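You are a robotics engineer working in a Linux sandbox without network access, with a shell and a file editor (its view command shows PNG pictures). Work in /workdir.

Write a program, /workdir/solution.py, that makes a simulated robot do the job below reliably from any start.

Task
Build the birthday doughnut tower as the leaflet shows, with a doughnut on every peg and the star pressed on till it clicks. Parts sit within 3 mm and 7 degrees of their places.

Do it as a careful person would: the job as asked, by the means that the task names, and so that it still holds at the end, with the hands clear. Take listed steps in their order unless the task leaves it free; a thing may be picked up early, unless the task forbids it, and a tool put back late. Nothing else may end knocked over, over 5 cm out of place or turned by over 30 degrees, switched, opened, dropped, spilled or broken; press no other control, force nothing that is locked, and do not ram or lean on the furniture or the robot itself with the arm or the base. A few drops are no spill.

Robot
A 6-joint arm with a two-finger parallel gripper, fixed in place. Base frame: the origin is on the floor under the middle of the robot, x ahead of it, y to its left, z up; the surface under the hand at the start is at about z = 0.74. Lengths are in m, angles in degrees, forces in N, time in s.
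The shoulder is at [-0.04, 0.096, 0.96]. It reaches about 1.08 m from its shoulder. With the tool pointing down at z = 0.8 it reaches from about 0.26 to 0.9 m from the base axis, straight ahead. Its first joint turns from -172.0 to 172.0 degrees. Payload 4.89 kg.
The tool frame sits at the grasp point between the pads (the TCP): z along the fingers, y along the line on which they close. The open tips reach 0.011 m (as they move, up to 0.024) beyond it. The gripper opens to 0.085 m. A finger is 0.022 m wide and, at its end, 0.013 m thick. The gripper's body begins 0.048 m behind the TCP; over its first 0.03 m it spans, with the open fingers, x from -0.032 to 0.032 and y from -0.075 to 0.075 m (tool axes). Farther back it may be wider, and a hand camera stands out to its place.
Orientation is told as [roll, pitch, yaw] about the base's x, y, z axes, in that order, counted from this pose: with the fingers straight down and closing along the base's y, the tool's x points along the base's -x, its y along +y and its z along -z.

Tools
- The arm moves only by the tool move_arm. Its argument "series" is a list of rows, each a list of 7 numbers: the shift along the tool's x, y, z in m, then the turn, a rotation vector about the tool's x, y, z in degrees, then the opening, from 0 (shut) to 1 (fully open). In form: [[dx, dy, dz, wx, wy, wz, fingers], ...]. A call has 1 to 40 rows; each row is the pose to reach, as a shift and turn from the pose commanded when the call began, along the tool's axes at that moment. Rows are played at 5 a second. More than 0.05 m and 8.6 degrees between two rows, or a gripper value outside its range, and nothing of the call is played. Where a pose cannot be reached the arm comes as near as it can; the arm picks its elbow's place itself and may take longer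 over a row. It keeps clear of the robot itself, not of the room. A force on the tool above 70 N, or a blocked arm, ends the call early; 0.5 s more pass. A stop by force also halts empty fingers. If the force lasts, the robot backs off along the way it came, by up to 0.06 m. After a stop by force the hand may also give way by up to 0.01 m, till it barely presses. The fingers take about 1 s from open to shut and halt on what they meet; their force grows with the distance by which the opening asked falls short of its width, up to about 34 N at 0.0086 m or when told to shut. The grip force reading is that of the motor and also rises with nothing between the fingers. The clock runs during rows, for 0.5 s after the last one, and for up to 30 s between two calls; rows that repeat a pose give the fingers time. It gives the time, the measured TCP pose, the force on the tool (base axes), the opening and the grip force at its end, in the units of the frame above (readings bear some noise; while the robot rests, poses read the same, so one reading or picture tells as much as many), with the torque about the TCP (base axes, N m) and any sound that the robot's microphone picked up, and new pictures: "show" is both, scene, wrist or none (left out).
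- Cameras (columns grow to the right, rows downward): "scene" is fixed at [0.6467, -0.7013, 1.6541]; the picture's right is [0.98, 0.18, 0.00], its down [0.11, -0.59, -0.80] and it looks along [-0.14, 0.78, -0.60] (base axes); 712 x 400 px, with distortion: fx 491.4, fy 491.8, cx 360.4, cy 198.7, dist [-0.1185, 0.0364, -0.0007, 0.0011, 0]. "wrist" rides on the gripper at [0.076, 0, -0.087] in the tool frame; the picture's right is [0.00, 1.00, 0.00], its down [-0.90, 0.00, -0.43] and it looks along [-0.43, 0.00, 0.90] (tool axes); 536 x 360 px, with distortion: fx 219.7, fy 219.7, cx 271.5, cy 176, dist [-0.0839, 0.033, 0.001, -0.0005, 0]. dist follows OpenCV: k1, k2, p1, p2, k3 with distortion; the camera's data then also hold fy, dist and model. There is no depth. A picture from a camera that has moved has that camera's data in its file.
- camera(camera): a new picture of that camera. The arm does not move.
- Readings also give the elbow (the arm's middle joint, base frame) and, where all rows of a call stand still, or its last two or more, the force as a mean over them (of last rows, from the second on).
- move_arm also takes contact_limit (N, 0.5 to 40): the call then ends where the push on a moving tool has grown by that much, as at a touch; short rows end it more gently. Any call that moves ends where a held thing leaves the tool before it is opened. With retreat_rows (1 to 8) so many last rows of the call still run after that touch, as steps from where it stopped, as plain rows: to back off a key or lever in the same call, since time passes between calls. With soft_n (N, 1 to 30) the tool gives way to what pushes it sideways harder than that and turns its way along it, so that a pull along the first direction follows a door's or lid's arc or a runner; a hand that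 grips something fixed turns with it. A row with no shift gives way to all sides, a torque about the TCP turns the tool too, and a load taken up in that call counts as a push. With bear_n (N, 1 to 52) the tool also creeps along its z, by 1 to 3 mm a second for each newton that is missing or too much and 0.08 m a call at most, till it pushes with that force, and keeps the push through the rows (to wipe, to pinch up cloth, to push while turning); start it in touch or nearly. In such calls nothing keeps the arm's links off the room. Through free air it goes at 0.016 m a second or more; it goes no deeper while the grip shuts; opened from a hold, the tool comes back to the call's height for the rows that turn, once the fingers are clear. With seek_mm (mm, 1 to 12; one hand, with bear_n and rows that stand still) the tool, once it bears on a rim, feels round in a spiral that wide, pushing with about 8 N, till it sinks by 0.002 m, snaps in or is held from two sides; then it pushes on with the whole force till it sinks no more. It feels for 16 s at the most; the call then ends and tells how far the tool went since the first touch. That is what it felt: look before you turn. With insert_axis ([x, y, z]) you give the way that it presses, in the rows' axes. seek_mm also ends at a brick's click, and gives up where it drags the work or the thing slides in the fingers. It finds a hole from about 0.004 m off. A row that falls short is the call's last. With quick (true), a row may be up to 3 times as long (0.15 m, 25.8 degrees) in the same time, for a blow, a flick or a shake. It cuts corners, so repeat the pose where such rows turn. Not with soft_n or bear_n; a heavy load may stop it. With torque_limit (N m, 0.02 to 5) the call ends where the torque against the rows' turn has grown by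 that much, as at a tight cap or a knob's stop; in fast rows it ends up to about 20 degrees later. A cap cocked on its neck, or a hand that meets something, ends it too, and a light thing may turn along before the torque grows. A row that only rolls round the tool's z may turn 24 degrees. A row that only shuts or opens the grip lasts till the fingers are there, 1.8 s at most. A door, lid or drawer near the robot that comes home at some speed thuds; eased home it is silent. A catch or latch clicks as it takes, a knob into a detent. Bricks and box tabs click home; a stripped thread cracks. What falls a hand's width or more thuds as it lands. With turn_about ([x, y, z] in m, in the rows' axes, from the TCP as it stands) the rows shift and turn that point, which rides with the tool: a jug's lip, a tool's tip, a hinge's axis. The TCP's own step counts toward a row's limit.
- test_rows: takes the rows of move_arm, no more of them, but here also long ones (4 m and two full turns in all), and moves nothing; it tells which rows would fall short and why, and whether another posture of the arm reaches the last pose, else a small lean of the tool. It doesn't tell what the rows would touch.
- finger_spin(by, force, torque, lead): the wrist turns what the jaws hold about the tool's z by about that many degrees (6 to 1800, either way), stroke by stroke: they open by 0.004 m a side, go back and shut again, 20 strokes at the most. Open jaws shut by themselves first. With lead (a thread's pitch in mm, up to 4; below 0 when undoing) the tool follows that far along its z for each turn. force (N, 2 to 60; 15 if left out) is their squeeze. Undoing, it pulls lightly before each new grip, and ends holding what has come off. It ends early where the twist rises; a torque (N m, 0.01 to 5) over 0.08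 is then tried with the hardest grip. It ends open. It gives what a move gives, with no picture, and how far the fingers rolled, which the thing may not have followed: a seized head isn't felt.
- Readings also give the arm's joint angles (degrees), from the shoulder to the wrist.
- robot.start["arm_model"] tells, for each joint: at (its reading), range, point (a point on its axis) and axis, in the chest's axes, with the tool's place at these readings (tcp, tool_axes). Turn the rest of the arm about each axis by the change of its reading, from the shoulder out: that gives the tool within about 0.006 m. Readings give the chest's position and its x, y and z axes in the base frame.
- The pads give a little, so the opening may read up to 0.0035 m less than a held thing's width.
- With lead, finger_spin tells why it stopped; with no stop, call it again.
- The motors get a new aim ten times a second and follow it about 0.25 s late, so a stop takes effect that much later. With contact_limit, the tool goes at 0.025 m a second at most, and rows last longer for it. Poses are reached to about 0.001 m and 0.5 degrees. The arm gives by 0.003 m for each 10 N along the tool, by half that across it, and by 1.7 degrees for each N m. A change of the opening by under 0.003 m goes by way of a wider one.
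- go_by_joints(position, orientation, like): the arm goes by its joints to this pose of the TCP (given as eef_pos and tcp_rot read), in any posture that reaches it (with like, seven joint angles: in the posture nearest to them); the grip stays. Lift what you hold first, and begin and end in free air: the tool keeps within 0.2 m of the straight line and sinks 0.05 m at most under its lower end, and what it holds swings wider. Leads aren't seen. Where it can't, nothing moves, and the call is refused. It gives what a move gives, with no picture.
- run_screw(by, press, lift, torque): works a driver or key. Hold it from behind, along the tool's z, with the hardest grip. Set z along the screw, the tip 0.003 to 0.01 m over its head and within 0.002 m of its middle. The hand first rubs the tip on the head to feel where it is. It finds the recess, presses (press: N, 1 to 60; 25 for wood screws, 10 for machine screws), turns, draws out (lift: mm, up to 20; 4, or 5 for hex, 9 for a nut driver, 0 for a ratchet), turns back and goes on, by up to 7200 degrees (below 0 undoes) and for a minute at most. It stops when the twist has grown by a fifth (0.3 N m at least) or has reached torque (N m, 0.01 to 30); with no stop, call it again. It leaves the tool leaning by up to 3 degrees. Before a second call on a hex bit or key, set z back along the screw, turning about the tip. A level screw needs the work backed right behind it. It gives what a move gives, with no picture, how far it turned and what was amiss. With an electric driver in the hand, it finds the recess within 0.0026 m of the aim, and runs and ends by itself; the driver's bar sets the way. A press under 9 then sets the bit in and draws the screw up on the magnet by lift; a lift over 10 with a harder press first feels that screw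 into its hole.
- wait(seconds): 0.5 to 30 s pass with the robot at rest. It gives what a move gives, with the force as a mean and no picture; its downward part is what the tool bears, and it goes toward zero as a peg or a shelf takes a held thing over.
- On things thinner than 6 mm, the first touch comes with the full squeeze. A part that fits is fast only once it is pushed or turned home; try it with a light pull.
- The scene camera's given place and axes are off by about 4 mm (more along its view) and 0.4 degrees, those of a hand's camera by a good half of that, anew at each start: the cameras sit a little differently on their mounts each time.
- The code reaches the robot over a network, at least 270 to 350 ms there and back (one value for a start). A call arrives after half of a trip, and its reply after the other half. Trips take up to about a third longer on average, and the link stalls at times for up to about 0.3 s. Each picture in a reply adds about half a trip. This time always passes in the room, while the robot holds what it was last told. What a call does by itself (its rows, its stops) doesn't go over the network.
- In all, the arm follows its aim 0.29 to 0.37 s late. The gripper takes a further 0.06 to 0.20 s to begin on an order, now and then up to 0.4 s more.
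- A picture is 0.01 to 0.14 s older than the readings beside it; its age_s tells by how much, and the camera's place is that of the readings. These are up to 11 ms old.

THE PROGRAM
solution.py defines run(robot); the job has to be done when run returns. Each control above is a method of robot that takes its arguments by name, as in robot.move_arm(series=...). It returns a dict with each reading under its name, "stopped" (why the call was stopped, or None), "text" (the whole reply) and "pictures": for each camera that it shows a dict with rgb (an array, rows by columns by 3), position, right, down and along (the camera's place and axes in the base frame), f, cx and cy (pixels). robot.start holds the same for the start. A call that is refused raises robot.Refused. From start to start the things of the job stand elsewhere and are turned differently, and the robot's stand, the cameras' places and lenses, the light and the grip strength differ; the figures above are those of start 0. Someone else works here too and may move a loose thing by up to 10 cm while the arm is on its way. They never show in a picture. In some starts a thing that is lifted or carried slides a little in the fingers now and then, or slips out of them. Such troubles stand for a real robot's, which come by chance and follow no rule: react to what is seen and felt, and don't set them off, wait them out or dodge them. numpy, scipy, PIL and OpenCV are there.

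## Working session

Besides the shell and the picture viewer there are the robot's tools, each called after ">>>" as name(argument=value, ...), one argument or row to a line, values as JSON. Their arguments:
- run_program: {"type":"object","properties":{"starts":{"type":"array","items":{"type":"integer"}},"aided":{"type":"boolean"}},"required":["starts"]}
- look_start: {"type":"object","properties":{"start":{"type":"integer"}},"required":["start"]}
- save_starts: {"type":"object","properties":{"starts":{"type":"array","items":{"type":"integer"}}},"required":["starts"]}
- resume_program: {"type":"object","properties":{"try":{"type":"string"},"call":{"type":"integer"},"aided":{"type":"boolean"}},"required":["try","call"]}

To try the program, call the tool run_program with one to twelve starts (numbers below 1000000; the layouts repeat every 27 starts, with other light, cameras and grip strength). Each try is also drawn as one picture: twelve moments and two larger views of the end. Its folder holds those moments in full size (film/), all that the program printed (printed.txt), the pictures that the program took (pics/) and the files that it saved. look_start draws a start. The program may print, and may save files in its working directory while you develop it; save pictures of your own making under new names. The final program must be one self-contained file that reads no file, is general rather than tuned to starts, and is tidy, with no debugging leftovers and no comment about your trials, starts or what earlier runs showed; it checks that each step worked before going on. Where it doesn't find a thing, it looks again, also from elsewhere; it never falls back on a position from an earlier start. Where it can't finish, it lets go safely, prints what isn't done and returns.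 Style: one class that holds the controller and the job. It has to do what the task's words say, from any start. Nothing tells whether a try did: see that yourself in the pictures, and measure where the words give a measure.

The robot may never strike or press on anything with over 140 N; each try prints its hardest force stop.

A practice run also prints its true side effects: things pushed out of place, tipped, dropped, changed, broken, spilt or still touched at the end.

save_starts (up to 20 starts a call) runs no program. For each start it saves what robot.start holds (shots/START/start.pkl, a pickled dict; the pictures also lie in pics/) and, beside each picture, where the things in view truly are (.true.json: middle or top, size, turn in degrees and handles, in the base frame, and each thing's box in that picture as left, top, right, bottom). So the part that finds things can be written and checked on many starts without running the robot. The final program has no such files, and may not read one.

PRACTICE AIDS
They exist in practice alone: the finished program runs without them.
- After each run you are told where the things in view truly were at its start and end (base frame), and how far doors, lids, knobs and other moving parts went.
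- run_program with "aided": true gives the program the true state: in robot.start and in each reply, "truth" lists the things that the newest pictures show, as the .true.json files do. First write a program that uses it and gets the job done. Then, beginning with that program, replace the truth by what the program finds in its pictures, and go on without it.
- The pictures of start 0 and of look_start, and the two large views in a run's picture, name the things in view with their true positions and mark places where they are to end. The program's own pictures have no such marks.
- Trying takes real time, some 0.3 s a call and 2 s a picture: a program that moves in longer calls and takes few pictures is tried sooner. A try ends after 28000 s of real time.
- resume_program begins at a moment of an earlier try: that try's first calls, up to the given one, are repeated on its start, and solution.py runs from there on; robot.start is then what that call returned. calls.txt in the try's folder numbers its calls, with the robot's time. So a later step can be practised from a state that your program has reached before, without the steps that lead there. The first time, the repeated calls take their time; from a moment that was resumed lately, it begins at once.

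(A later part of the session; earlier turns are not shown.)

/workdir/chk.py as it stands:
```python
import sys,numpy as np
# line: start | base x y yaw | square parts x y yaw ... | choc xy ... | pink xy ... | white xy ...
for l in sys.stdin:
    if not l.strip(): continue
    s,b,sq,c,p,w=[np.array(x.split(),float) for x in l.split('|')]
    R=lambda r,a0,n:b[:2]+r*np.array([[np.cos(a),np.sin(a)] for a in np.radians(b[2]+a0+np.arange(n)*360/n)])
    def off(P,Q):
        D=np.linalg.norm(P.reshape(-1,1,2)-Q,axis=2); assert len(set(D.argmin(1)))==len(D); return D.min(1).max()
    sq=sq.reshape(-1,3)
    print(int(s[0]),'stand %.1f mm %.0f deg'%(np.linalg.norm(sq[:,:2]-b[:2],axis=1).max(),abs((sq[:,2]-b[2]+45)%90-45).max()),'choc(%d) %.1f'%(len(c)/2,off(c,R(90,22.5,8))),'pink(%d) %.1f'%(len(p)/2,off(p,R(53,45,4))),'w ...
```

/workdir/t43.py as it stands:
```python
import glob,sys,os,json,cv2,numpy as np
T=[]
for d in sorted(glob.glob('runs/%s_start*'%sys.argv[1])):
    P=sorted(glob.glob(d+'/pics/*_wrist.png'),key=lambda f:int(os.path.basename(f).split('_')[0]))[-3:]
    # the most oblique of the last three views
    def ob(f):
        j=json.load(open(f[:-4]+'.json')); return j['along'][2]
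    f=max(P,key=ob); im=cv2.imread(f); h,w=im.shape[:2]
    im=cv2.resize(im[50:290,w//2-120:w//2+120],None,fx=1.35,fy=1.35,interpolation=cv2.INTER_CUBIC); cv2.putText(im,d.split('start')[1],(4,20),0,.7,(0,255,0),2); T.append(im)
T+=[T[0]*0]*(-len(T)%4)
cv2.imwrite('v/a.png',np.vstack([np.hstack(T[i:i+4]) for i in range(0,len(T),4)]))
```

>>> run_program(
  starts=[10800,10801,10803,10804,10805,10807,10808,10810,10813,10816,10821,10826],
)

```text
start 10800: the program ran to its end; ended at 1562 s after 548 calls; force stops 0; side effects: none; picture: runs/025_start10800/film.png
truly, at the start (base frame, m): round tower base middle [0.402, 0.399, 0.758], turned 50.0 degrees; long pillar middle [0.563, 0.484, 0.783], turned -82.0 degrees; middle plate middle [0.667, 0.309, 0.762], turned -145.0 degrees; short pillar middle [0.524, 0.519, 0.761], turned 168.0 degrees; top plate middle [0.656, 0.058, 0.779], turned -118.0 degrees; chocolate doughnut middle [-0.013, 0.821, 0.751], turned 104.0 degrees; chocolate doughnut middle [0.194, 0.602, 0.755], turned 93.0 degrees; chocolate doughnut middle [0.356, 0.893, 0.751], turned 59.0 degrees; chocolate doughnut middle [0.351, 0.654, 0.755], turned -150.0 degrees; chocolate doughnut middle [0.32, 0.808, 0.751], turned -118.0 degrees; chocolate doughnut middle [0.258, 0.934, 0.751], turned -56.0 degrees; chocolate doughnut middle [0.09, 0.706, 0.755], turned -13.0 degrees; chocolate doughnut middle [0.247, 0.654, 0.755], turned -55.0 degrees; pink doughnut middle [0.037, 0.654, 0.755], turned 135.0 degrees; pink doughnut middle [0.247, 0.549, 0.755], turned 146.0 degrees; pink doughnut middle [0.194, 0.706, 0.755], turned -108.0 degrees
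truly, at the end (base frame, m): round tower base middle [0.402, 0.399, 0.758], turned 50.0 degrees; middle plate middle [0.403, 0.399, 0.821], turned -130.0 degrees; short pillar middle [0.403, 0.399, 0.851], turned -128.0 degrees; top plate middle [0.403, 0.399, 0.899], turned -37.0 degrees; chocolate doughnut middle [0.428, 0.484, 0.767], turned 24.0 degrees; chocolate doughnut middle [0.374, 0.313, 0.767], turned 35.0 degrees; chocolate doughnut middle [0.321, 0.358, 0.767], turned 70.0 degrees; chocolate doughnut middle [0.36, 0.479, 0.767], turned -166.0 degrees; chocolate doughnut middle [0.442, 0.319, 0.767], turned -169.0 degrees; chocolate doughnut middle [0.481, 0.441, 0.767], turned 165.0 degrees; chocolate doughnut middle [0.316, 0.426, 0.767], turned -68.0 degrees; chocolate doughnut middle [0.487, 0.37, 0.767], turned -112.0 degrees; pink doughnut middle [0.454, 0.402, 0.825], turned 59.0 degrees; pink doughnut middle [0.348, 0.395, 0.825], turned 76.0 degrees; pink doughnut middle [0.406, 0.346, 0.825], turned -86.0 degrees; pink doughnut middle [0.399, 0.451, 0.825], turned -141.0 degrees
Setback: the chocolate slipped out of the fingers.
Setback: the chocolate slipped out of the fingers.
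Setback: the short pillar is not where it was.
The tower is built, and the star has clicked.

start 10801: the program ran to its end; ended at 1604 s after 566 calls; force stops 0; side effects: none; picture: runs/025_start10801/film.png
truly, at the start (base frame, m): round tower base middle [0.509, 0.382, 0.758], turned -45.0 degrees; long pillar middle [0.699, 0.432, 0.783], turned -140.0 degrees; middle plate middle [0.757, 0.255, 0.762], turned -45.0 degrees; short pillar middle [0.488, 0.164, 0.752], turned 168.0 degrees; top plate middle [0.615, 0.091, 0.788], turned 137.0 degrees; chocolate doughnut middle [0.196, 0.566, 0.755], turned -172.0 degrees; chocolate doughnut middle [0.301, 0.566, 0.755], turned 93.0 degrees; chocolate doughnut middle [0.41, 0.923, 0.751], turned -49.0 degrees; chocolate doughnut middle [0.458, 0.619, 0.755], turned -150.0 degrees; chocolate doughnut middle [0.301, 0.462, 0.755], turned -66.0 degrees; chocolate doughnut middle [0.341, 0.707, 0.755], turned -14.0 degrees; chocolate doughnut middle [0.196, 0.671, 0.755], turned -13.0 degrees; chocolate doughnut middle [0.114, 0.746, 0.751], turned 128.0 degrees; pink doughnut middle [0.144, 0.619, 0.755], turned 135.0 degrees; pink doughnut middle [0.353, 0.514, 0.755], turned 146.0 degrees; pink doughnut middle [0.229, 0.903, 0.751], turned 93.0 degrees
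truly, at the end (base frame, m): round tower base middle [0.509, 0.382, 0.758], turned -45.0 degrees; middle plate middle [0.51, 0.382, 0.821], turned -46.0 degrees; short pillar middle [0.509, 0.381, 0.851], turned -45.0 degrees; top plate middle [0.509, 0.382, 0.899], turned 136.0 degrees; chocolate doughnut middle [0.592, 0.346, 0.767], turned 123.0 degrees; chocolate doughnut middle [0.475, 0.298, 0.767], turned 27.0 degrees; chocolate doughnut middle [0.593, 0.416, 0.767], turned 11.0 degrees; chocolate doughnut middle [0.475, 0.464, 0.767], turned -160.0 degrees; chocolate doughnut middle [0.427, 0.415, 0.767], turned -117.0 degrees; chocolate doughnut middle [0.427, 0.347, 0.767], turned 20.0 degrees; chocolate doughnut middle [0.544, 0.299, 0.767], turned -82.0 degrees; chocolate doughnut middle [0.543, 0.464, 0.767], turned 82.0 degrees; pink doughnut middle [0.456, 0.382, 0.825], turned 72.0 degrees; pink doughnut middle [0.563, 0.381, 0.825], turned 59.0 degrees; pink doughnut middle [0.51, 0.435, 0.825], turned 78.0 degrees; pink doughnut middle [0.509, 0.328, 0.825], turned 33.0 degrees
Setback: the chocolate slipped out of the fingers.
Setback: the fingers did not get the chocolate.
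The tower is built, and the star has clicked.

start 10803: the program ran to its end; ended at 1638 s after 573 calls; force stops 0; side effects: none; picture: runs/025_start10803/film.png
truly, at the start (base frame, m): round tower base middle [0.387, 0.344, 0.758], turned 39.0 degrees; long pillar middle [0.578, 0.395, 0.783], turned 19.0 degrees; middle plate middle [0.753, 0.209, 0.762], turned -164.0 degrees; short pillar middle [0.599, 0.118, 0.77], turned 113.0 degrees; top plate middle [0.662, -0.001, 0.779], turned -88.0 degrees; chocolate doughnut middle [0.09, 0.531, 0.755], turned -172.0 degrees; chocolate doughnut middle [-0.052, 0.7, 0.751], turned -83.0 degrees; chocolate doughnut middle [0.125, 0.855, 0.751], turned -65.0 degrees; chocolate doughnut middle [0.323, 0.542, 0.755], turned 60.0 degrees; chocolate doughnut middle [0.194, 0.426, 0.755], turned -66.0 degrees; chocolate doughnut middle [0.445, 0.798, 0.751], turned -12.0 degrees; chocolate doughnut middle [0.09, 0.636, 0.755], turned -13.0 degrees; chocolate doughnut middle [0.247, 0.583, 0.755], turned -55.0 degrees; pink doughnut middle [0.037, 0.583, 0.755], turned 135.0 degrees; pink doughnut middle [0.247, 0.479, 0.755], turned 146.0 degrees; pink doughnut middle [0.194, 0.636, 0.755], turned -108.0 degrees
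truly, at the end (base frame, m): round tower base middle [0.387, 0.344, 0.758], turned 39.0 degrees; middle plate middle [0.387, 0.345, 0.821], turned -141.0 degrees; short pillar middle [0.387, 0.345, 0.851], turned 129.0 degrees; top plate middle [0.387, 0.345, 0.899], turned -50.0 degrees; chocolate doughnut middle [0.465, 0.302, 0.767], turned -161.0 degrees; chocolate doughnut middle [0.473, 0.371, 0.767], turned -106.0 degrees; chocolate doughnut middle [0.3, 0.32, 0.767], turned 161.0 degrees; chocolate doughnut middle [0.307, 0.387, 0.767], turned 70.0 degrees; chocolate doughnut middle [0.359, 0.431, 0.767], turned -115.0 degrees; chocolate doughnut middle [0.344, 0.265, 0.767], turned -36.0 degrees; chocolate doughnut middle [0.429, 0.424, 0.767], turned -93.0 degrees; chocolate doughnut middle [0.412, 0.259, 0.767], turned -124.0 degrees; pink doughnut middle [0.439, 0.339, 0.825], turned 85.0 degrees; pink doughnut middle [0.332, 0.351, 0.825], turned 128.0 degrees; pink doughnut middle [0.391, 0.397, 0.825], turned -91.0 degrees; pink doughnut middle [0.38, 0.292, 0.825], turned 174.0 degrees
Setback: the fingers did not get the pink.
The tower is built, and the star has clicked.

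start 10804: the program ran to its end; ended at 1399 s after 507 calls; force stops 0; side effects: none; picture: runs/025_start10804/film.png
truly, at the start (base frame, m): round tower base middle [0.425, 0.371, 0.758], turned -50.0 degrees; long pillar middle [0.573, 0.471, 0.783], turned -14.0 degrees; middle plate middle [0.717, 0.252, 0.762], turned 28.0 degrees; short pillar middle [0.41, 0.185, 0.752], turned -169.0 degrees; top plate middle [0.692, 0.045, 0.779], turned 73.0 degrees; chocolate doughnut middle [0.125, 0.566, 0.755], turned -172.0 degrees; chocolate doughnut middle [-0.017, 0.672, 0.751], turned -53.0 degrees; chocolate doughnut middle [0.226, 0.733, 0.755], turned 96.0 degrees; chocolate doughnut middle [0.154, 0.862, 0.751], turned 162.0 degrees; chocolate doughnut middle [0.23, 0.462, 0.755], turned -66.0 degrees; chocolate doughnut middle [0.463, 0.825, 0.751], turned 29.0 degrees; chocolate doughnut middle [0.125, 0.671, 0.755], turned -13.0 degrees; chocolate doughnut middle [0.282, 0.619, 0.755], turned -55.0 degrees; pink doughnut middle [0.073, 0.619, 0.755], turned 135.0 degrees; pink doughnut middle [0.282, 0.514, 0.755], turned 146.0 degrees; pink doughnut middle [0.491, 0.573, 0.751], turned 150.0 degrees
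truly, at the end (base frame, m): round tower base middle [0.425, 0.371, 0.758], turned -50.0 degrees; middle plate middle [0.425, 0.372, 0.821], turned 40.0 degrees; top plate middle [0.426, 0.372, 0.899], turned 129.0 degrees; chocolate doughnut middle [0.345, 0.413, 0.767], turned 144.0 degrees; chocolate doughnut middle [0.452, 0.286, 0.767], turned -114.0 degrees; chocolate doughnut middle [0.466, 0.451, 0.767], turned 47.0 degrees; chocolate doughnut middle [0.339, 0.343, 0.767], turned 171.0 degrees; chocolate doughnut middle [0.397, 0.457, 0.767], turned -114.0 degrees; chocolate doughnut middle [0.511, 0.398, 0.767], turned 66.0 degrees; chocolate doughnut middle [0.382, 0.291, 0.767], turned -67.0 degrees; chocolate doughnut middle [0.504, 0.33, 0.767], turned -98.0 degrees; pink doughnut middle [0.373, 0.378, 0.825], turned 88.0 degrees; pink doughnut middle [0.477, 0.366, 0.825], turned 67.0 degrees; pink doughnut middle [0.43, 0.424, 0.825], turned -170.0 degrees; pink doughnut middle [0.421, 0.319, 0.825], turned 10.0 degrees; white doughnut middle [0.424, 0.372, 0.889], turned -152.0 degrees
The tower is built, and the star has clicked.

start 10805: the program ran to its end; ended at 1350 s after 480 calls; force stops 0; side effects: none; picture: runs/025_start10805/film.png
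truly, at the start (base frame, m): round tower base middle [0.58, 0.382, 0.758], turned -45.0 degrees; long pillar middle [0.684, 0.097, 0.792], turned -155.0 degrees; middle plate middle [0.828, 0.255, 0.762], turned -45.0 degrees; short pillar middle [0.709, 0.066, 0.77], turned -47.0 degrees; top plate middle [0.793, 0.012, 0.779], turned -57.0 degrees; chocolate doughnut middle [0.267, 0.566, 0.755], turned -172.0 degrees; chocolate doughnut middle [0.371, 0.566, 0.755], turned 93.0 degrees; chocolate doughnut middle [0.319, 0.723, 0.755], turned -161.0 degrees; chocolate doughnut middle [0.498, 0.574, 0.755], turned -147.0 degrees; chocolate doughnut middle [0.371, 0.462, 0.755], turned -66.0 degrees; chocolate doughnut middle [0.491, 0.865, 0.751], turned 102.0 degrees; chocolate doughnut middle [0.275, 0.874, 0.751], turned -4.0 degrees; chocolate doughnut middle [0.424, 0.619, 0.755], turned -55.0 degrees; pink doughnut middle [0.173, 0.748, 0.751], turned 6.0 degrees; pink doughnut middle [0.424, 0.514, 0.755], turned 146.0 degrees; pink doughnut middle [0.371, 0.671, 0.755], turned -108.0 degrees
truly, at the end (base frame, m): round tower base middle [0.58, 0.382, 0.758], turned -45.0 degrees; long pillar middle [0.58, 0.382, 0.799], turned -46.0 degrees; middle plate middle [0.58, 0.382, 0.821], turned -46.0 degrees; short pillar middle [0.58, 0.382, 0.851], turned 43.0 degrees; top plate middle [0.58, 0.381, 0.899], turned -46.0 degrees; chocolate doughnut middle [0.613, 0.464, 0.767], turned 126.0 degrees; chocolate doughnut middle [0.663, 0.347, 0.767], turned 32.0 degrees; chocolate doughnut middle [0.545, 0.298, 0.767], turned 88.0 degrees; chocolate doughnut middle [0.545, 0.465, 0.767], turned -170.0 degrees; chocolate doughnut middle [0.496, 0.347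, 0.767], turned -43.0 degrees; chocolate doughnut middle [0.662, 0.416, 0.767], turned -27.0 degrees; chocolate doughnut middle [0.496, 0.416, 0.767], turned -55.0 degrees; chocolate doughnut middle [0.614, 0.298, 0.767], turned -134.0 degrees; pink doughnut middle [0.58, 0.436, 0.825], turned 15.0 degrees; pink doughnut middle [0.526, 0.383, 0.825], turned 65.0 degrees; pink doughnut middle [0.632, 0.381, 0.825], turned -141.0 degrees
The tower is built, and the star has clicked.

start 10807: the program ran to its end; ended at 1458 s after 520 calls; force stops 0; side effects: none; picture: runs/025_start10807/film.png
truly, at the start (base frame, m): round tower base middle [0.538, 0.407, 0.758], turned -45.0 degrees; long pillar middle [0.71, 0.157, 0.792], turned -175.0 degrees; middle plate middle [0.785, 0.294, 0.762], turned -41.0 degrees; short pillar middle [0.578, 0.212, 0.77], turned -126.0 degrees; top plate middle [0.774, 0.03, 0.779], turned -14.0 degrees; chocolate doughnut middle [0.105, 0.73, 0.751], turned -118.0 degrees; chocolate doughnut middle [0.336, 0.602, 0.755], turned 93.0 degrees; chocolate doughnut middle [0.174, 0.791, 0.751], turned -98.0 degrees; chocolate doughnut middle [0.493, 0.654, 0.755], turned -150.0 degrees; chocolate doughnut middle [0.336, 0.497, 0.755], turned -66.0 degrees; chocolate doughnut middle [0.276, 0.913, 0.751], turned 86.0 degrees; chocolate doughnut middle [0.34, 0.812, 0.755], turned 20.0 degrees; chocolate doughnut middle [0.388, 0.654, 0.755], turned -55.0 degrees; pink doughnut middle [0.179, 0.654, 0.755], turned 135.0 degrees; pink doughnut middle [0.388, 0.549, 0.755], turned 146.0 degrees; pink doughnut middle [0.336, 0.706, 0.755], turned -108.0 degrees
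truly, at the end (base frame, m): round tower base middle [0.538, 0.407, 0.758], turned -45.0 degrees; middle plate middle [0.538, 0.408, 0.821], turned -45.0 degrees; top plate middle [0.539, 0.408, 0.899], turned 48.0 degrees; chocolate doughnut middle [0.57, 0.491, 0.767], turned 144.0 degrees; chocolate doughnut middle [0.62, 0.374, 0.767], turned 26.0 degrees; chocolate doughnut middle [0.572, 0.325, 0.767], turned -172.0 degrees; chocolate doughnut middle [0.502, 0.491, 0.767], turned 147.0 degrees; chocolate doughnut middle [0.454, 0.442, 0.767], turned -35.0 degrees; chocolate doughnut middle [0.621, 0.443, 0.767], turned -52.0 degrees; chocolate doughnut middle [0.455, 0.372, 0.767], turned 111.0 degrees; chocolate doughnut middle [0.503, 0.324, 0.767], turned -123.0 degrees; pink doughnut middle [0.485, 0.408, 0.825], turned 99.0 degrees; pink doughnut middle [0.591, 0.408, 0.825], turned 63.0 degrees; pink doughnut middle [0.538, 0.461, 0.825], turned -78.0 degrees; pink doughnut middle [0.538, 0.354, 0.825], turned -164.0 degrees; white doughnut middle [0.537, 0.408, 0.889], turned -152.0 degrees
Setback: the fingers met something on the way to the chocolate.
The tower is built, and the star has clicked.

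start 10808: the program ran to its end; ended at 1674 s after 573 calls; force stops 0; side effects: none; picture: runs/025_start10808/film.png
truly, at the start (base frame, m): round tower base middle [0.59, 0.409, 0.758], turned -48.0 degrees; long pillar middle [0.749, 0.189, 0.792], turned -99.0 degrees; middle plate middle [0.91, 0.267, 0.762], turned -133.0 degrees; short pillar middle [0.669, 0.238, 0.77], turned 144.0 degrees; top plate middle [0.861, 0.053, 0.779], turned 157.0 degrees; chocolate doughnut middle [0.304, 0.911, 0.751], turned 143.0 degrees; chocolate doughnut middle [0.612, 0.794, 0.751], turned -46.0 degrees; chocolate doughnut middle [0.354, 0.759, 0.755], turned -161.0 degrees; chocolate doughnut middle [0.564, 0.654, 0.755], turned -150.0 degrees; chocolate doughnut middle [0.407, 0.497, 0.755], turned -66.0 degrees; chocolate doughnut middle [0.407, 0.811, 0.755], turned 51.0 degrees; chocolate doughnut middle [0.221, 0.77, 0.751], turned -53.0 degrees; chocolate doughnut middle [0.459, 0.654, 0.755], turned -55.0 degrees; pink doughnut middle [0.25, 0.654, 0.755], turned 135.0 degrees; pink doughnut middle [0.459, 0.549, 0.755], turned 146.0 degrees; pink doughnut middle [0.407, 0.706, 0.755], turned -108.0 degrees
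truly, at the end (base frame, m): round tower base middle [0.59, 0.409, 0.758], turned -48.0 degrees; middle plate middle [0.591, 0.409, 0.821], turned -138.0 degrees; short pillar middle [0.591, 0.41, 0.851], turned 134.0 degrees; top plate middle [0.59, 0.41, 0.899], turned -134.0 degrees; chocolate doughnut middle [0.504, 0.378, 0.767], turned 145.0 degrees; chocolate doughnut middle [0.674, 0.44, 0.767], turned -156.0 degrees; chocolate doughnut middle [0.629, 0.491, 0.767], turned -142.0 degrees; chocolate doughnut middle [0.559, 0.493, 0.767], turned 154.0 degrees; chocolate doughnut middle [0.508, 0.448, 0.767], turned -33.0 degrees; chocolate doughnut middle [0.62, 0.325, 0.767], turned 71.0 degrees; chocolate doughnut middle [0.67, 0.37, 0.767], turned -91.0 degrees; chocolate doughnut middle [0.551, 0.327, 0.767], turned -125.0 degrees; pink doughnut middle [0.536, 0.413, 0.825], turned 106.0 degrees; pink doughnut middle [0.644, 0.406, 0.825], turned -167.0 degrees; pink doughnut middle [0.593, 0.463, 0.825], turned -81.0 degrees; pink doughnut middle [0.586, 0.357, 0.825], turned -13.0 degrees
Setback: the pink is not where it was.
The tower is built, and the star has clicked.

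start 10810: the program ran to its end; ended at 1538 s after 530 calls; force stops 0; side effects: none; picture: runs/025_start10810/film.png
truly, at the start (base frame, m): round tower base middle [0.474, 0.417, 0.758], turned -45.0 degrees; long pillar middle [0.487, 0.178, 0.783], turned 118.0 degrees; middle plate middle [0.815, 0.267, 0.762], turned -51.0 degrees; short pillar middle [0.816, 0.092, 0.761], turned -1.0 degrees; top plate middle [0.589, 0.221, 0.788], turned -17.0 degrees; chocolate doughnut middle [0.161, 0.602, 0.755], turned -172.0 degrees; chocolate doughnut middle [0.265, 0.602, 0.755], turned 93.0 degrees; chocolate doughnut middle [0.213, 0.759, 0.755], turned -161.0 degrees; chocolate doughnut middle [0.602, 0.553, 0.751], turned 125.0 degrees; chocolate doughnut middle [0.265, 0.497, 0.755], turned -66.0 degrees; chocolate doughnut middle [0.265, 0.811, 0.755], turned 51.0 degrees; chocolate doughnut middle [0.062, 0.736, 0.751], turned 55.0 degrees; chocolate doughnut middle [0.164, 0.846, 0.751], turned -34.0 degrees; pink doughnut middle [0.108, 0.654, 0.755], turned 135.0 degrees; pink doughnut middle [0.317, 0.549, 0.755], turned 146.0 degrees; pink doughnut middle [0.364, 0.94, 0.751], turned -90.0 degrees
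truly, at the end (base frame, m): round tower base middle [0.474, 0.417, 0.758], turned -45.0 degrees; middle plate middle [0.475, 0.417, 0.821], turned -45.0 degrees; short pillar middle [0.474, 0.417, 0.851], turned 49.0 degrees; top plate middle [0.474, 0.417, 0.899], turned 49.0 degrees; chocolate doughnut middle [0.439, 0.334, 0.767], turned 121.0 degrees; chocolate doughnut middle [0.39, 0.451, 0.767], turned 42.0 degrees; chocolate doughnut middle [0.507, 0.335, 0.767], turned -155.0 degrees; chocolate doughnut middle [0.439, 0.5, 0.767], turned 98.0 degrees; chocolate doughnut middle [0.556, 0.382, 0.767], turned -130.0 degrees; chocolate doughnut middle [0.391, 0.382, 0.767], turned 140.0 degrees; chocolate doughnut middle [0.507, 0.5, 0.767], turned -43.0 degrees; chocolate doughnut middle [0.557, 0.452, 0.767], turned -39.0 degrees; pink doughnut middle [0.527, 0.417, 0.825], turned 95.0 degrees; pink doughnut middle [0.422, 0.417, 0.825], turned 73.0 degrees; pink doughnut middle [0.474, 0.363, 0.825], turned -80.0 degrees; pink doughnut middle [0.475, 0.47, 0.825], turned -42.0 degrees
Setback: the fingers did not get the chocolate.
The tower is built, and the star has clicked.

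start 10813: the program ran to its end; ended at 1464 s after 515 calls; force stops 0; side effects: none; picture: runs/025_start10813/film.png
truly, at the start (base frame, m): round tower base middle [0.418, 0.447, 0.758], turned -43.0 degrees; long pillar middle [0.639, 0.511, 0.752], turned 120.0 degrees; middle plate middle [0.685, 0.273, 0.762], turned 57.0 degrees; short pillar middle [0.545, 0.208, 0.77], turned 137.0 degrees; top plate middle [0.582, 0.087, 0.783], turned 53.0 degrees; chocolate doughnut middle [0.23, 0.637, 0.755], turned 93.0 degrees; chocolate doughnut middle [0.274, 0.91, 0.751], turned -131.0 degrees; chocolate doughnut middle [0.387, 0.689, 0.755], turned -150.0 degrees; chocolate doughnut middle [0.23, 0.532, 0.755], turned -66.0 degrees; chocolate doughnut middle [0.23, 0.846, 0.755], turned 51.0 degrees; chocolate doughnut middle [0.282, 0.689, 0.755], turned -55.0 degrees; pink doughnut middle [0.282, 0.585, 0.755], turned 146.0 degrees; pink doughnut middle [0.23, 0.742, 0.755], turned -108.0 degrees; pink doughnut middle [0.367, 0.946, 0.751], turned -66.0 degrees; white doughnut middle [0.177, 0.585, 0.755], turned -119.0 degrees; white doughnut middle [0.177, 0.689, 0.755], turned 40.0 degrees
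truly, at the end (base frame, m): round tower base middle [0.418, 0.447, 0.758], turned -43.0 degrees; middle plate middle [0.418, 0.448, 0.821], turned 46.0 degrees; top plate middle [0.417, 0.447, 0.899], turned 136.0 degrees; chocolate doughnut middle [0.38, 0.529, 0.767], turned 83.0 degrees; chocolate doughnut middle [0.501, 0.416, 0.767], turned 30.0 degrees; chocolate doughnut middle [0.501, 0.484, 0.767], turned -77.0 degrees; chocolate doughnut middle [0.454, 0.365, 0.767], turned 156.0 degrees; chocolate doughnut middle [0.333, 0.479, 0.767], turned -109.0 degrees; chocolate doughnut middle [0.449, 0.532, 0.767], turned 42.0 degrees; chocolate doughnut middle [0.336, 0.41, 0.767], turned -53.0 degrees; chocolate doughnut middle [0.385, 0.363, 0.767], turned -112.0 degrees; pink doughnut middle [0.416, 0.501, 0.825], turned 73.0 degrees; pink doughnut middle [0.47, 0.449, 0.825], turned 66.0 degrees; pink doughnut middle [0.365, 0.447, 0.825], turned -143.0 degrees; pink doughnut middle [0.419, 0.395, 0.825], turned -46.0 degrees; white doughnut middle [0.418, 0.448, 0.889], turned -146.0 degrees
Setback: the fingers did not get the chocolate.
The tower is built, and the star has clicked.

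start 10816: the program ran to its end; ended at 1441 s after 525 calls; force stops 0; side effects: none; picture: runs/025_start10816/film.png
truly, at the start (base frame, m): round tower base middle [0.5, 0.315, 0.758], turned -46.0 degrees; long pillar middle [0.617, 0.426, 0.783], turned -73.0 degrees; middle plate middle [0.789, 0.095, 0.762], turned -141.0 degrees; short pillar middle [0.673, 0.052, 0.77], turned -133.0 degrees; top plate middle [0.748, -0.06, 0.779], turned -174.0 degrees; chocolate doughnut middle [0.176, 0.496, 0.755], turned -172.0 degrees; chocolate doughnut middle [0.403, 0.873, 0.751], turned -90.0 degrees; chocolate doughnut middle [0.497, 0.644, 0.751], turned -135.0 degrees; chocolate doughnut middle [0.266, 0.679, 0.755], turned 42.0 degrees; chocolate doughnut middle [0.176, 0.6, 0.755], turned -13.0 degrees; chocolate doughnut middle [0.341, 0.607, 0.755], turned 105.0 degrees; pink doughnut middle [0.124, 0.548, 0.755], turned 135.0 degrees; pink doughnut middle [0.102, 0.631, 0.751], turned 37.0 degrees; pink doughnut middle [0.426, 0.748, 0.751], turned 155.0 degrees; white doughnut middle [0.228, 0.443, 0.755], turned -119.0 degrees; white doughnut middle [0.2, 0.761, 0.751], turned -117.0 degrees
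truly, at the end (base frame, m): round tower base middle [0.5, 0.315, 0.758], turned -46.0 degrees; middle plate middle [0.501, 0.316, 0.821], turned -138.0 degrees; top plate middle [0.501, 0.314, 0.899], turned -137.0 degrees; chocolate doughnut middle [0.536, 0.397, 0.767], turned 126.0 degrees; chocolate doughnut middle [0.417, 0.351, 0.767], turned 63.0 degrees; chocolate doughnut middle [0.416, 0.283, 0.767], turned -53.0 degrees; chocolate doughnut middle [0.584, 0.347, 0.767], turned 159.0 degrees; chocolate doughnut middle [0.464, 0.233, 0.767], turned -55.0 degrees; chocolate doughnut middle [0.583, 0.28, 0.767], turned -21.0 degrees; chocolate doughnut middle [0.533, 0.232, 0.767], turned -1.0 degrees; chocolate doughnut middle [0.467, 0.399, 0.767], turned 70.0 degrees; pink doughnut middle [0.554, 0.313, 0.825], turned 89.0 degrees; pink doughnut middle [0.447, 0.318, 0.825], turned 107.0 degrees; pink doughnut middle [0.502, 0.369, 0.825], turned 5.0 degrees; pink doughnut middle [0.498, 0.263, 0.825], turned 180.0 degrees; white doughnut middle [0.5, 0.315, 0.889], turned -147.0 degrees
The tower is built, and the star has clicked.

start 10821: the program ran to its end; ended at 1821 s after 639 calls; force stops 0; side effects: none; picture: runs/025_start10821/film.png
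truly, at the start (base frame, m): round tower base middle [0.474, 0.488, 0.758], turned -45.0 degrees; long pillar middle [0.526, 0.296, 0.792], turned 31.0 degrees; middle plate middle [0.736, 0.37, 0.762], turned -44.0 degrees; short pillar middle [0.67, 0.533, 0.761], turned -102.0 degrees; top plate middle [0.675, 0.122, 0.783], turned -46.0 degrees; chocolate doughnut middle [0.161, 0.672, 0.755], turned -172.0 degrees; chocolate doughnut middle [0.178, 0.959, 0.751], turned 175.0 degrees; chocolate doughnut middle [0.258, 0.818, 0.755], turned 87.0 degrees; chocolate doughnut middle [0.579, 0.63, 0.751], turned 143.0 degrees; chocolate doughnut middle [0.433, 0.726, 0.755], turned -54.0 degrees; chocolate doughnut middle [0.399, 0.929, 0.751], turned 105.0 degrees; chocolate doughnut middle [0.161, 0.777, 0.755], turned -13.0 degrees; chocolate doughnut middle [0.317, 0.725, 0.755], turned -55.0 degrees; pink doughnut middle [0.108, 0.725, 0.755], turned 135.0 degrees; pink doughnut middle [0.317, 0.62, 0.755], turned 146.0 degrees; pink doughnut middle [0.087, 0.86, 0.751], turned -70.0 degrees
truly, at the end (base frame, m): round tower base middle [0.474, 0.488, 0.758], turned -45.0 degrees; middle plate middle [0.475, 0.488, 0.821], turned -44.0 degrees; short pillar middle [0.474, 0.488, 0.851], turned -44.0 degrees; top plate middle [0.474, 0.487, 0.899], turned -43.0 degrees; chocolate doughnut middle [0.438, 0.571, 0.767], turned 147.0 degrees; chocolate doughnut middle [0.389, 0.453, 0.767], turned -166.0 degrees; chocolate doughnut middle [0.507, 0.572, 0.767], turned 40.0 degrees; chocolate doughnut middle [0.556, 0.454, 0.767], turned 80.0 degrees; chocolate doughnut middle [0.507, 0.404, 0.767], turned -119.0 degrees; chocolate doughnut middle [0.556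, 0.521, 0.767], turned 157.0 degrees; chocolate doughnut middle [0.39, 0.522, 0.767], turned 38.0 degrees; chocolate doughnut middle [0.439, 0.405, 0.767], turned -80.0 degrees; pink doughnut middle [0.42, 0.488, 0.825], turned 108.0 degrees; pink doughnut middle [0.527, 0.487, 0.825], turned 76.0 degrees; pink doughnut middle [0.473, 0.435, 0.825], turned -62.0 degrees; pink doughnut middle [0.473, 0.541, 0.825], turned -172.0 degrees
Setback: the chocolate slipped out of the fingers.
Setback: the top plate slipped out of the fingers.
The tower is built, and the star has clicked.

start 10826: the program ran to its end; ended at 1546 s after 545 calls; force stops 0; side effects: none; picture: runs/025_start10826/film.png
truly, at the start (base frame, m): round tower base middle [0.526, 0.336, 0.758], turned -46.0 degrees; long pillar middle [0.643, 0.048, 0.792], turned -34.0 degrees; middle plate middle [0.797, 0.244, 0.762], turned -42.0 degrees; short pillar middle [0.623, 0.148, 0.77], turned -39.0 degrees; top plate middle [0.698, 0.125, 0.788], turned -23.0 degrees; chocolate doughnut middle [0.231, 0.531, 0.755], turned -172.0 degrees; chocolate doughnut middle [0.336, 0.531, 0.755], turned 93.0 degrees; chocolate doughnut middle [0.473, 0.619, 0.755], turned -51.0 degrees; chocolate doughnut middle [0.433, 0.797, 0.751], turned -172.0 degrees; chocolate doughnut middle [0.342, 0.411, 0.755], turned -135.0 degrees; chocolate doughnut middle [0.336, 0.905, 0.751], turned 64.0 degrees; chocolate doughnut middle [0.388, 0.583, 0.755], turned -55.0 degrees; pink doughnut middle [0.179, 0.583, 0.755], turned 135.0 degrees; pink doughnut middle [0.388, 0.479, 0.755], turned 146.0 degrees; pink doughnut middle [0.336, 0.636, 0.755], turned -108.0 degrees; pink doughnut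 middle [0.523, 0.746, 0.751], turned -10.0 degrees
truly, at the end (base frame, m): round tower base middle [0.526, 0.336, 0.758], turned -46.0 degrees; middle plate middle [0.526, 0.336, 0.821], turned -46.0 degrees; short pillar middle [0.526, 0.337, 0.851], turned -44.0 degrees; top plate middle [0.526, 0.337, 0.899], turned 47.0 degrees; chocolate doughnut middle [0.562, 0.419, 0.767], turned 124.0 degrees; chocolate doughnut middle [0.607, 0.299, 0.767], turned 38.0 degrees; chocolate doughnut middle [0.443, 0.372, 0.767], turned -58.0 degrees; chocolate doughnut middle [0.489, 0.254, 0.767], turned 121.0 degrees; chocolate doughnut middle [0.441, 0.304, 0.767], turned -155.0 degrees; chocolate doughnut middle [0.609, 0.368, 0.767], turned -75.0 degrees; chocolate doughnut middle [0.557, 0.253, 0.767], turned -3.0 degrees; chocolate doughnut middle [0.493, 0.42, 0.767], turned -102.0 degrees; pink doughnut middle [0.579, 0.336, 0.825], turned 106.0 degrees; pink doughnut middle [0.472, 0.337, 0.825], turned -172.0 degrees; pink doughnut middle [0.526, 0.39, 0.825], turned -81.0 degrees; pink doughnut middle [0.525, 0.283, 0.825], turned 25.0 degrees
Setback: the fingers met something on the way to the white.
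The tower is built, and the star has clicked.
```

```bash
cd /workdir && python chk.py <<'E'
10800|402 399 50|403 399 -130 403 399 -128 403 399 -37|428 484 374 313 321 358 360 479 442 319 481 441 316 426 487 370|454 402 348 395 406 346 399 451|
10801|509 382 -45|510 382 -46 509 381 -45 509 382 136|592 346 475 298 593 416 475 464 427 415 427 347 544 299 543 464|456 382 563 381 510 435 509 328|
10803|387 344 39|387 345 -141 387 345 129 387 345 -50|465 302 473 371 300 320 307 387 359 431 344 265 429 424 412 259|439 339 332 351 391 397 380 292|
10804|425 371 -50|425 372 40 426 372 129|345 413 452 286 466 451 339 343 397 457 511 398 382 291 504 330|373 378 477 366 430 424 421 319|424 372
10805|580 382 -45|580 382 -46 580 382 -46 580 382 43 580 381 -46|613 464 663 347 545 298 545 465 496 347 662 416 496 416 614 298|580 436 526 383 632 381|
10807|538 407 -45|538 408 -45 539 408 48|570 491 620 374 572 325 502 491 454 442 621 443 455 372 503 324|485 408 591 408 538 461 538 354|537 408
10808|590 409 -48|591 409 -138 591 410 134 590 410 -134|504 378 674 440 629 491 559 493 508 448 620 325 670 370 551 327|536 413 644 406 593 463 586 357|
10810|474 417 -45|475 417 -45 474 417 49 474 417 49|439 334 390 451 507 335 439 500 556 382 391 382 507 500 557 452|527 417 422 417 474 363 475 470|
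10813|418 447 -43|418 448 46 417 447 136|380 529 501 416 501 484 454 365 333 479 449 532 336 410 385 363|416 501 470 449 365 447 419 395|418 448
10816|500 315 -46|501 316 -138 501 314 -137|536 397 417 351 416 283 584 347 464 233 583 280 533 232 467 399|554 313 447 318 502 369 498 263|500 315
10821|474 488 -45|475 488 -44 474 488 -44 474 487 -43|438 571 389 453 507 572 556 454 507 404 556 521 390 522 439 405|420 488 527 487 473 435 473 541|
10826|526 336 -46|526 336 -46 526 337 -44 526 337 47|562 419 607 299 443 372 489 254 441 304 609 368 557 253 493 420|579 336 472 337 526 390 525 283|
E
python t43.py 025
```

```text
10800 stand 1.0 mm 3 deg choc(8) 2.1 pink(4) 1.8 
10801 stand 1.0 mm 1 deg choc(8) 1.8 pink(4) 1.4 
10803 stand 1.0 mm 1 deg choc(8) 2.5 pink(4) 2.7 
10804 stand 1.4 mm 1 deg choc(8) 1.5 pink(4) 2.5 white 1.4
10805 stand 1.0 mm 2 deg choc(8) 1.8 pink(3) 1.4 
10807 stand 1.4 mm 3 deg choc(8) 2.6 pink(4) 1.0 white 1.4
10808 stand 1.4 mm 4 deg choc(8) 1.5 pink(4) 1.6 
10810 stand 1.0 mm 4 deg choc(8) 1.8 pink(4) 1.0 
10813 stand 1.0 mm 1 deg choc(8) 1.5 pink(4) 1.8 white 1.0
10816 stand 1.4 mm 2 deg choc(8) 1.0 pink(4) 2.1 white 0.0
10821 stand 1.0 mm 2 deg choc(8) 1.9 pink(4) 1.0 
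10826 stand 1.0 mm 3 deg choc(8) 2.1 pink(4) 1.4 
```

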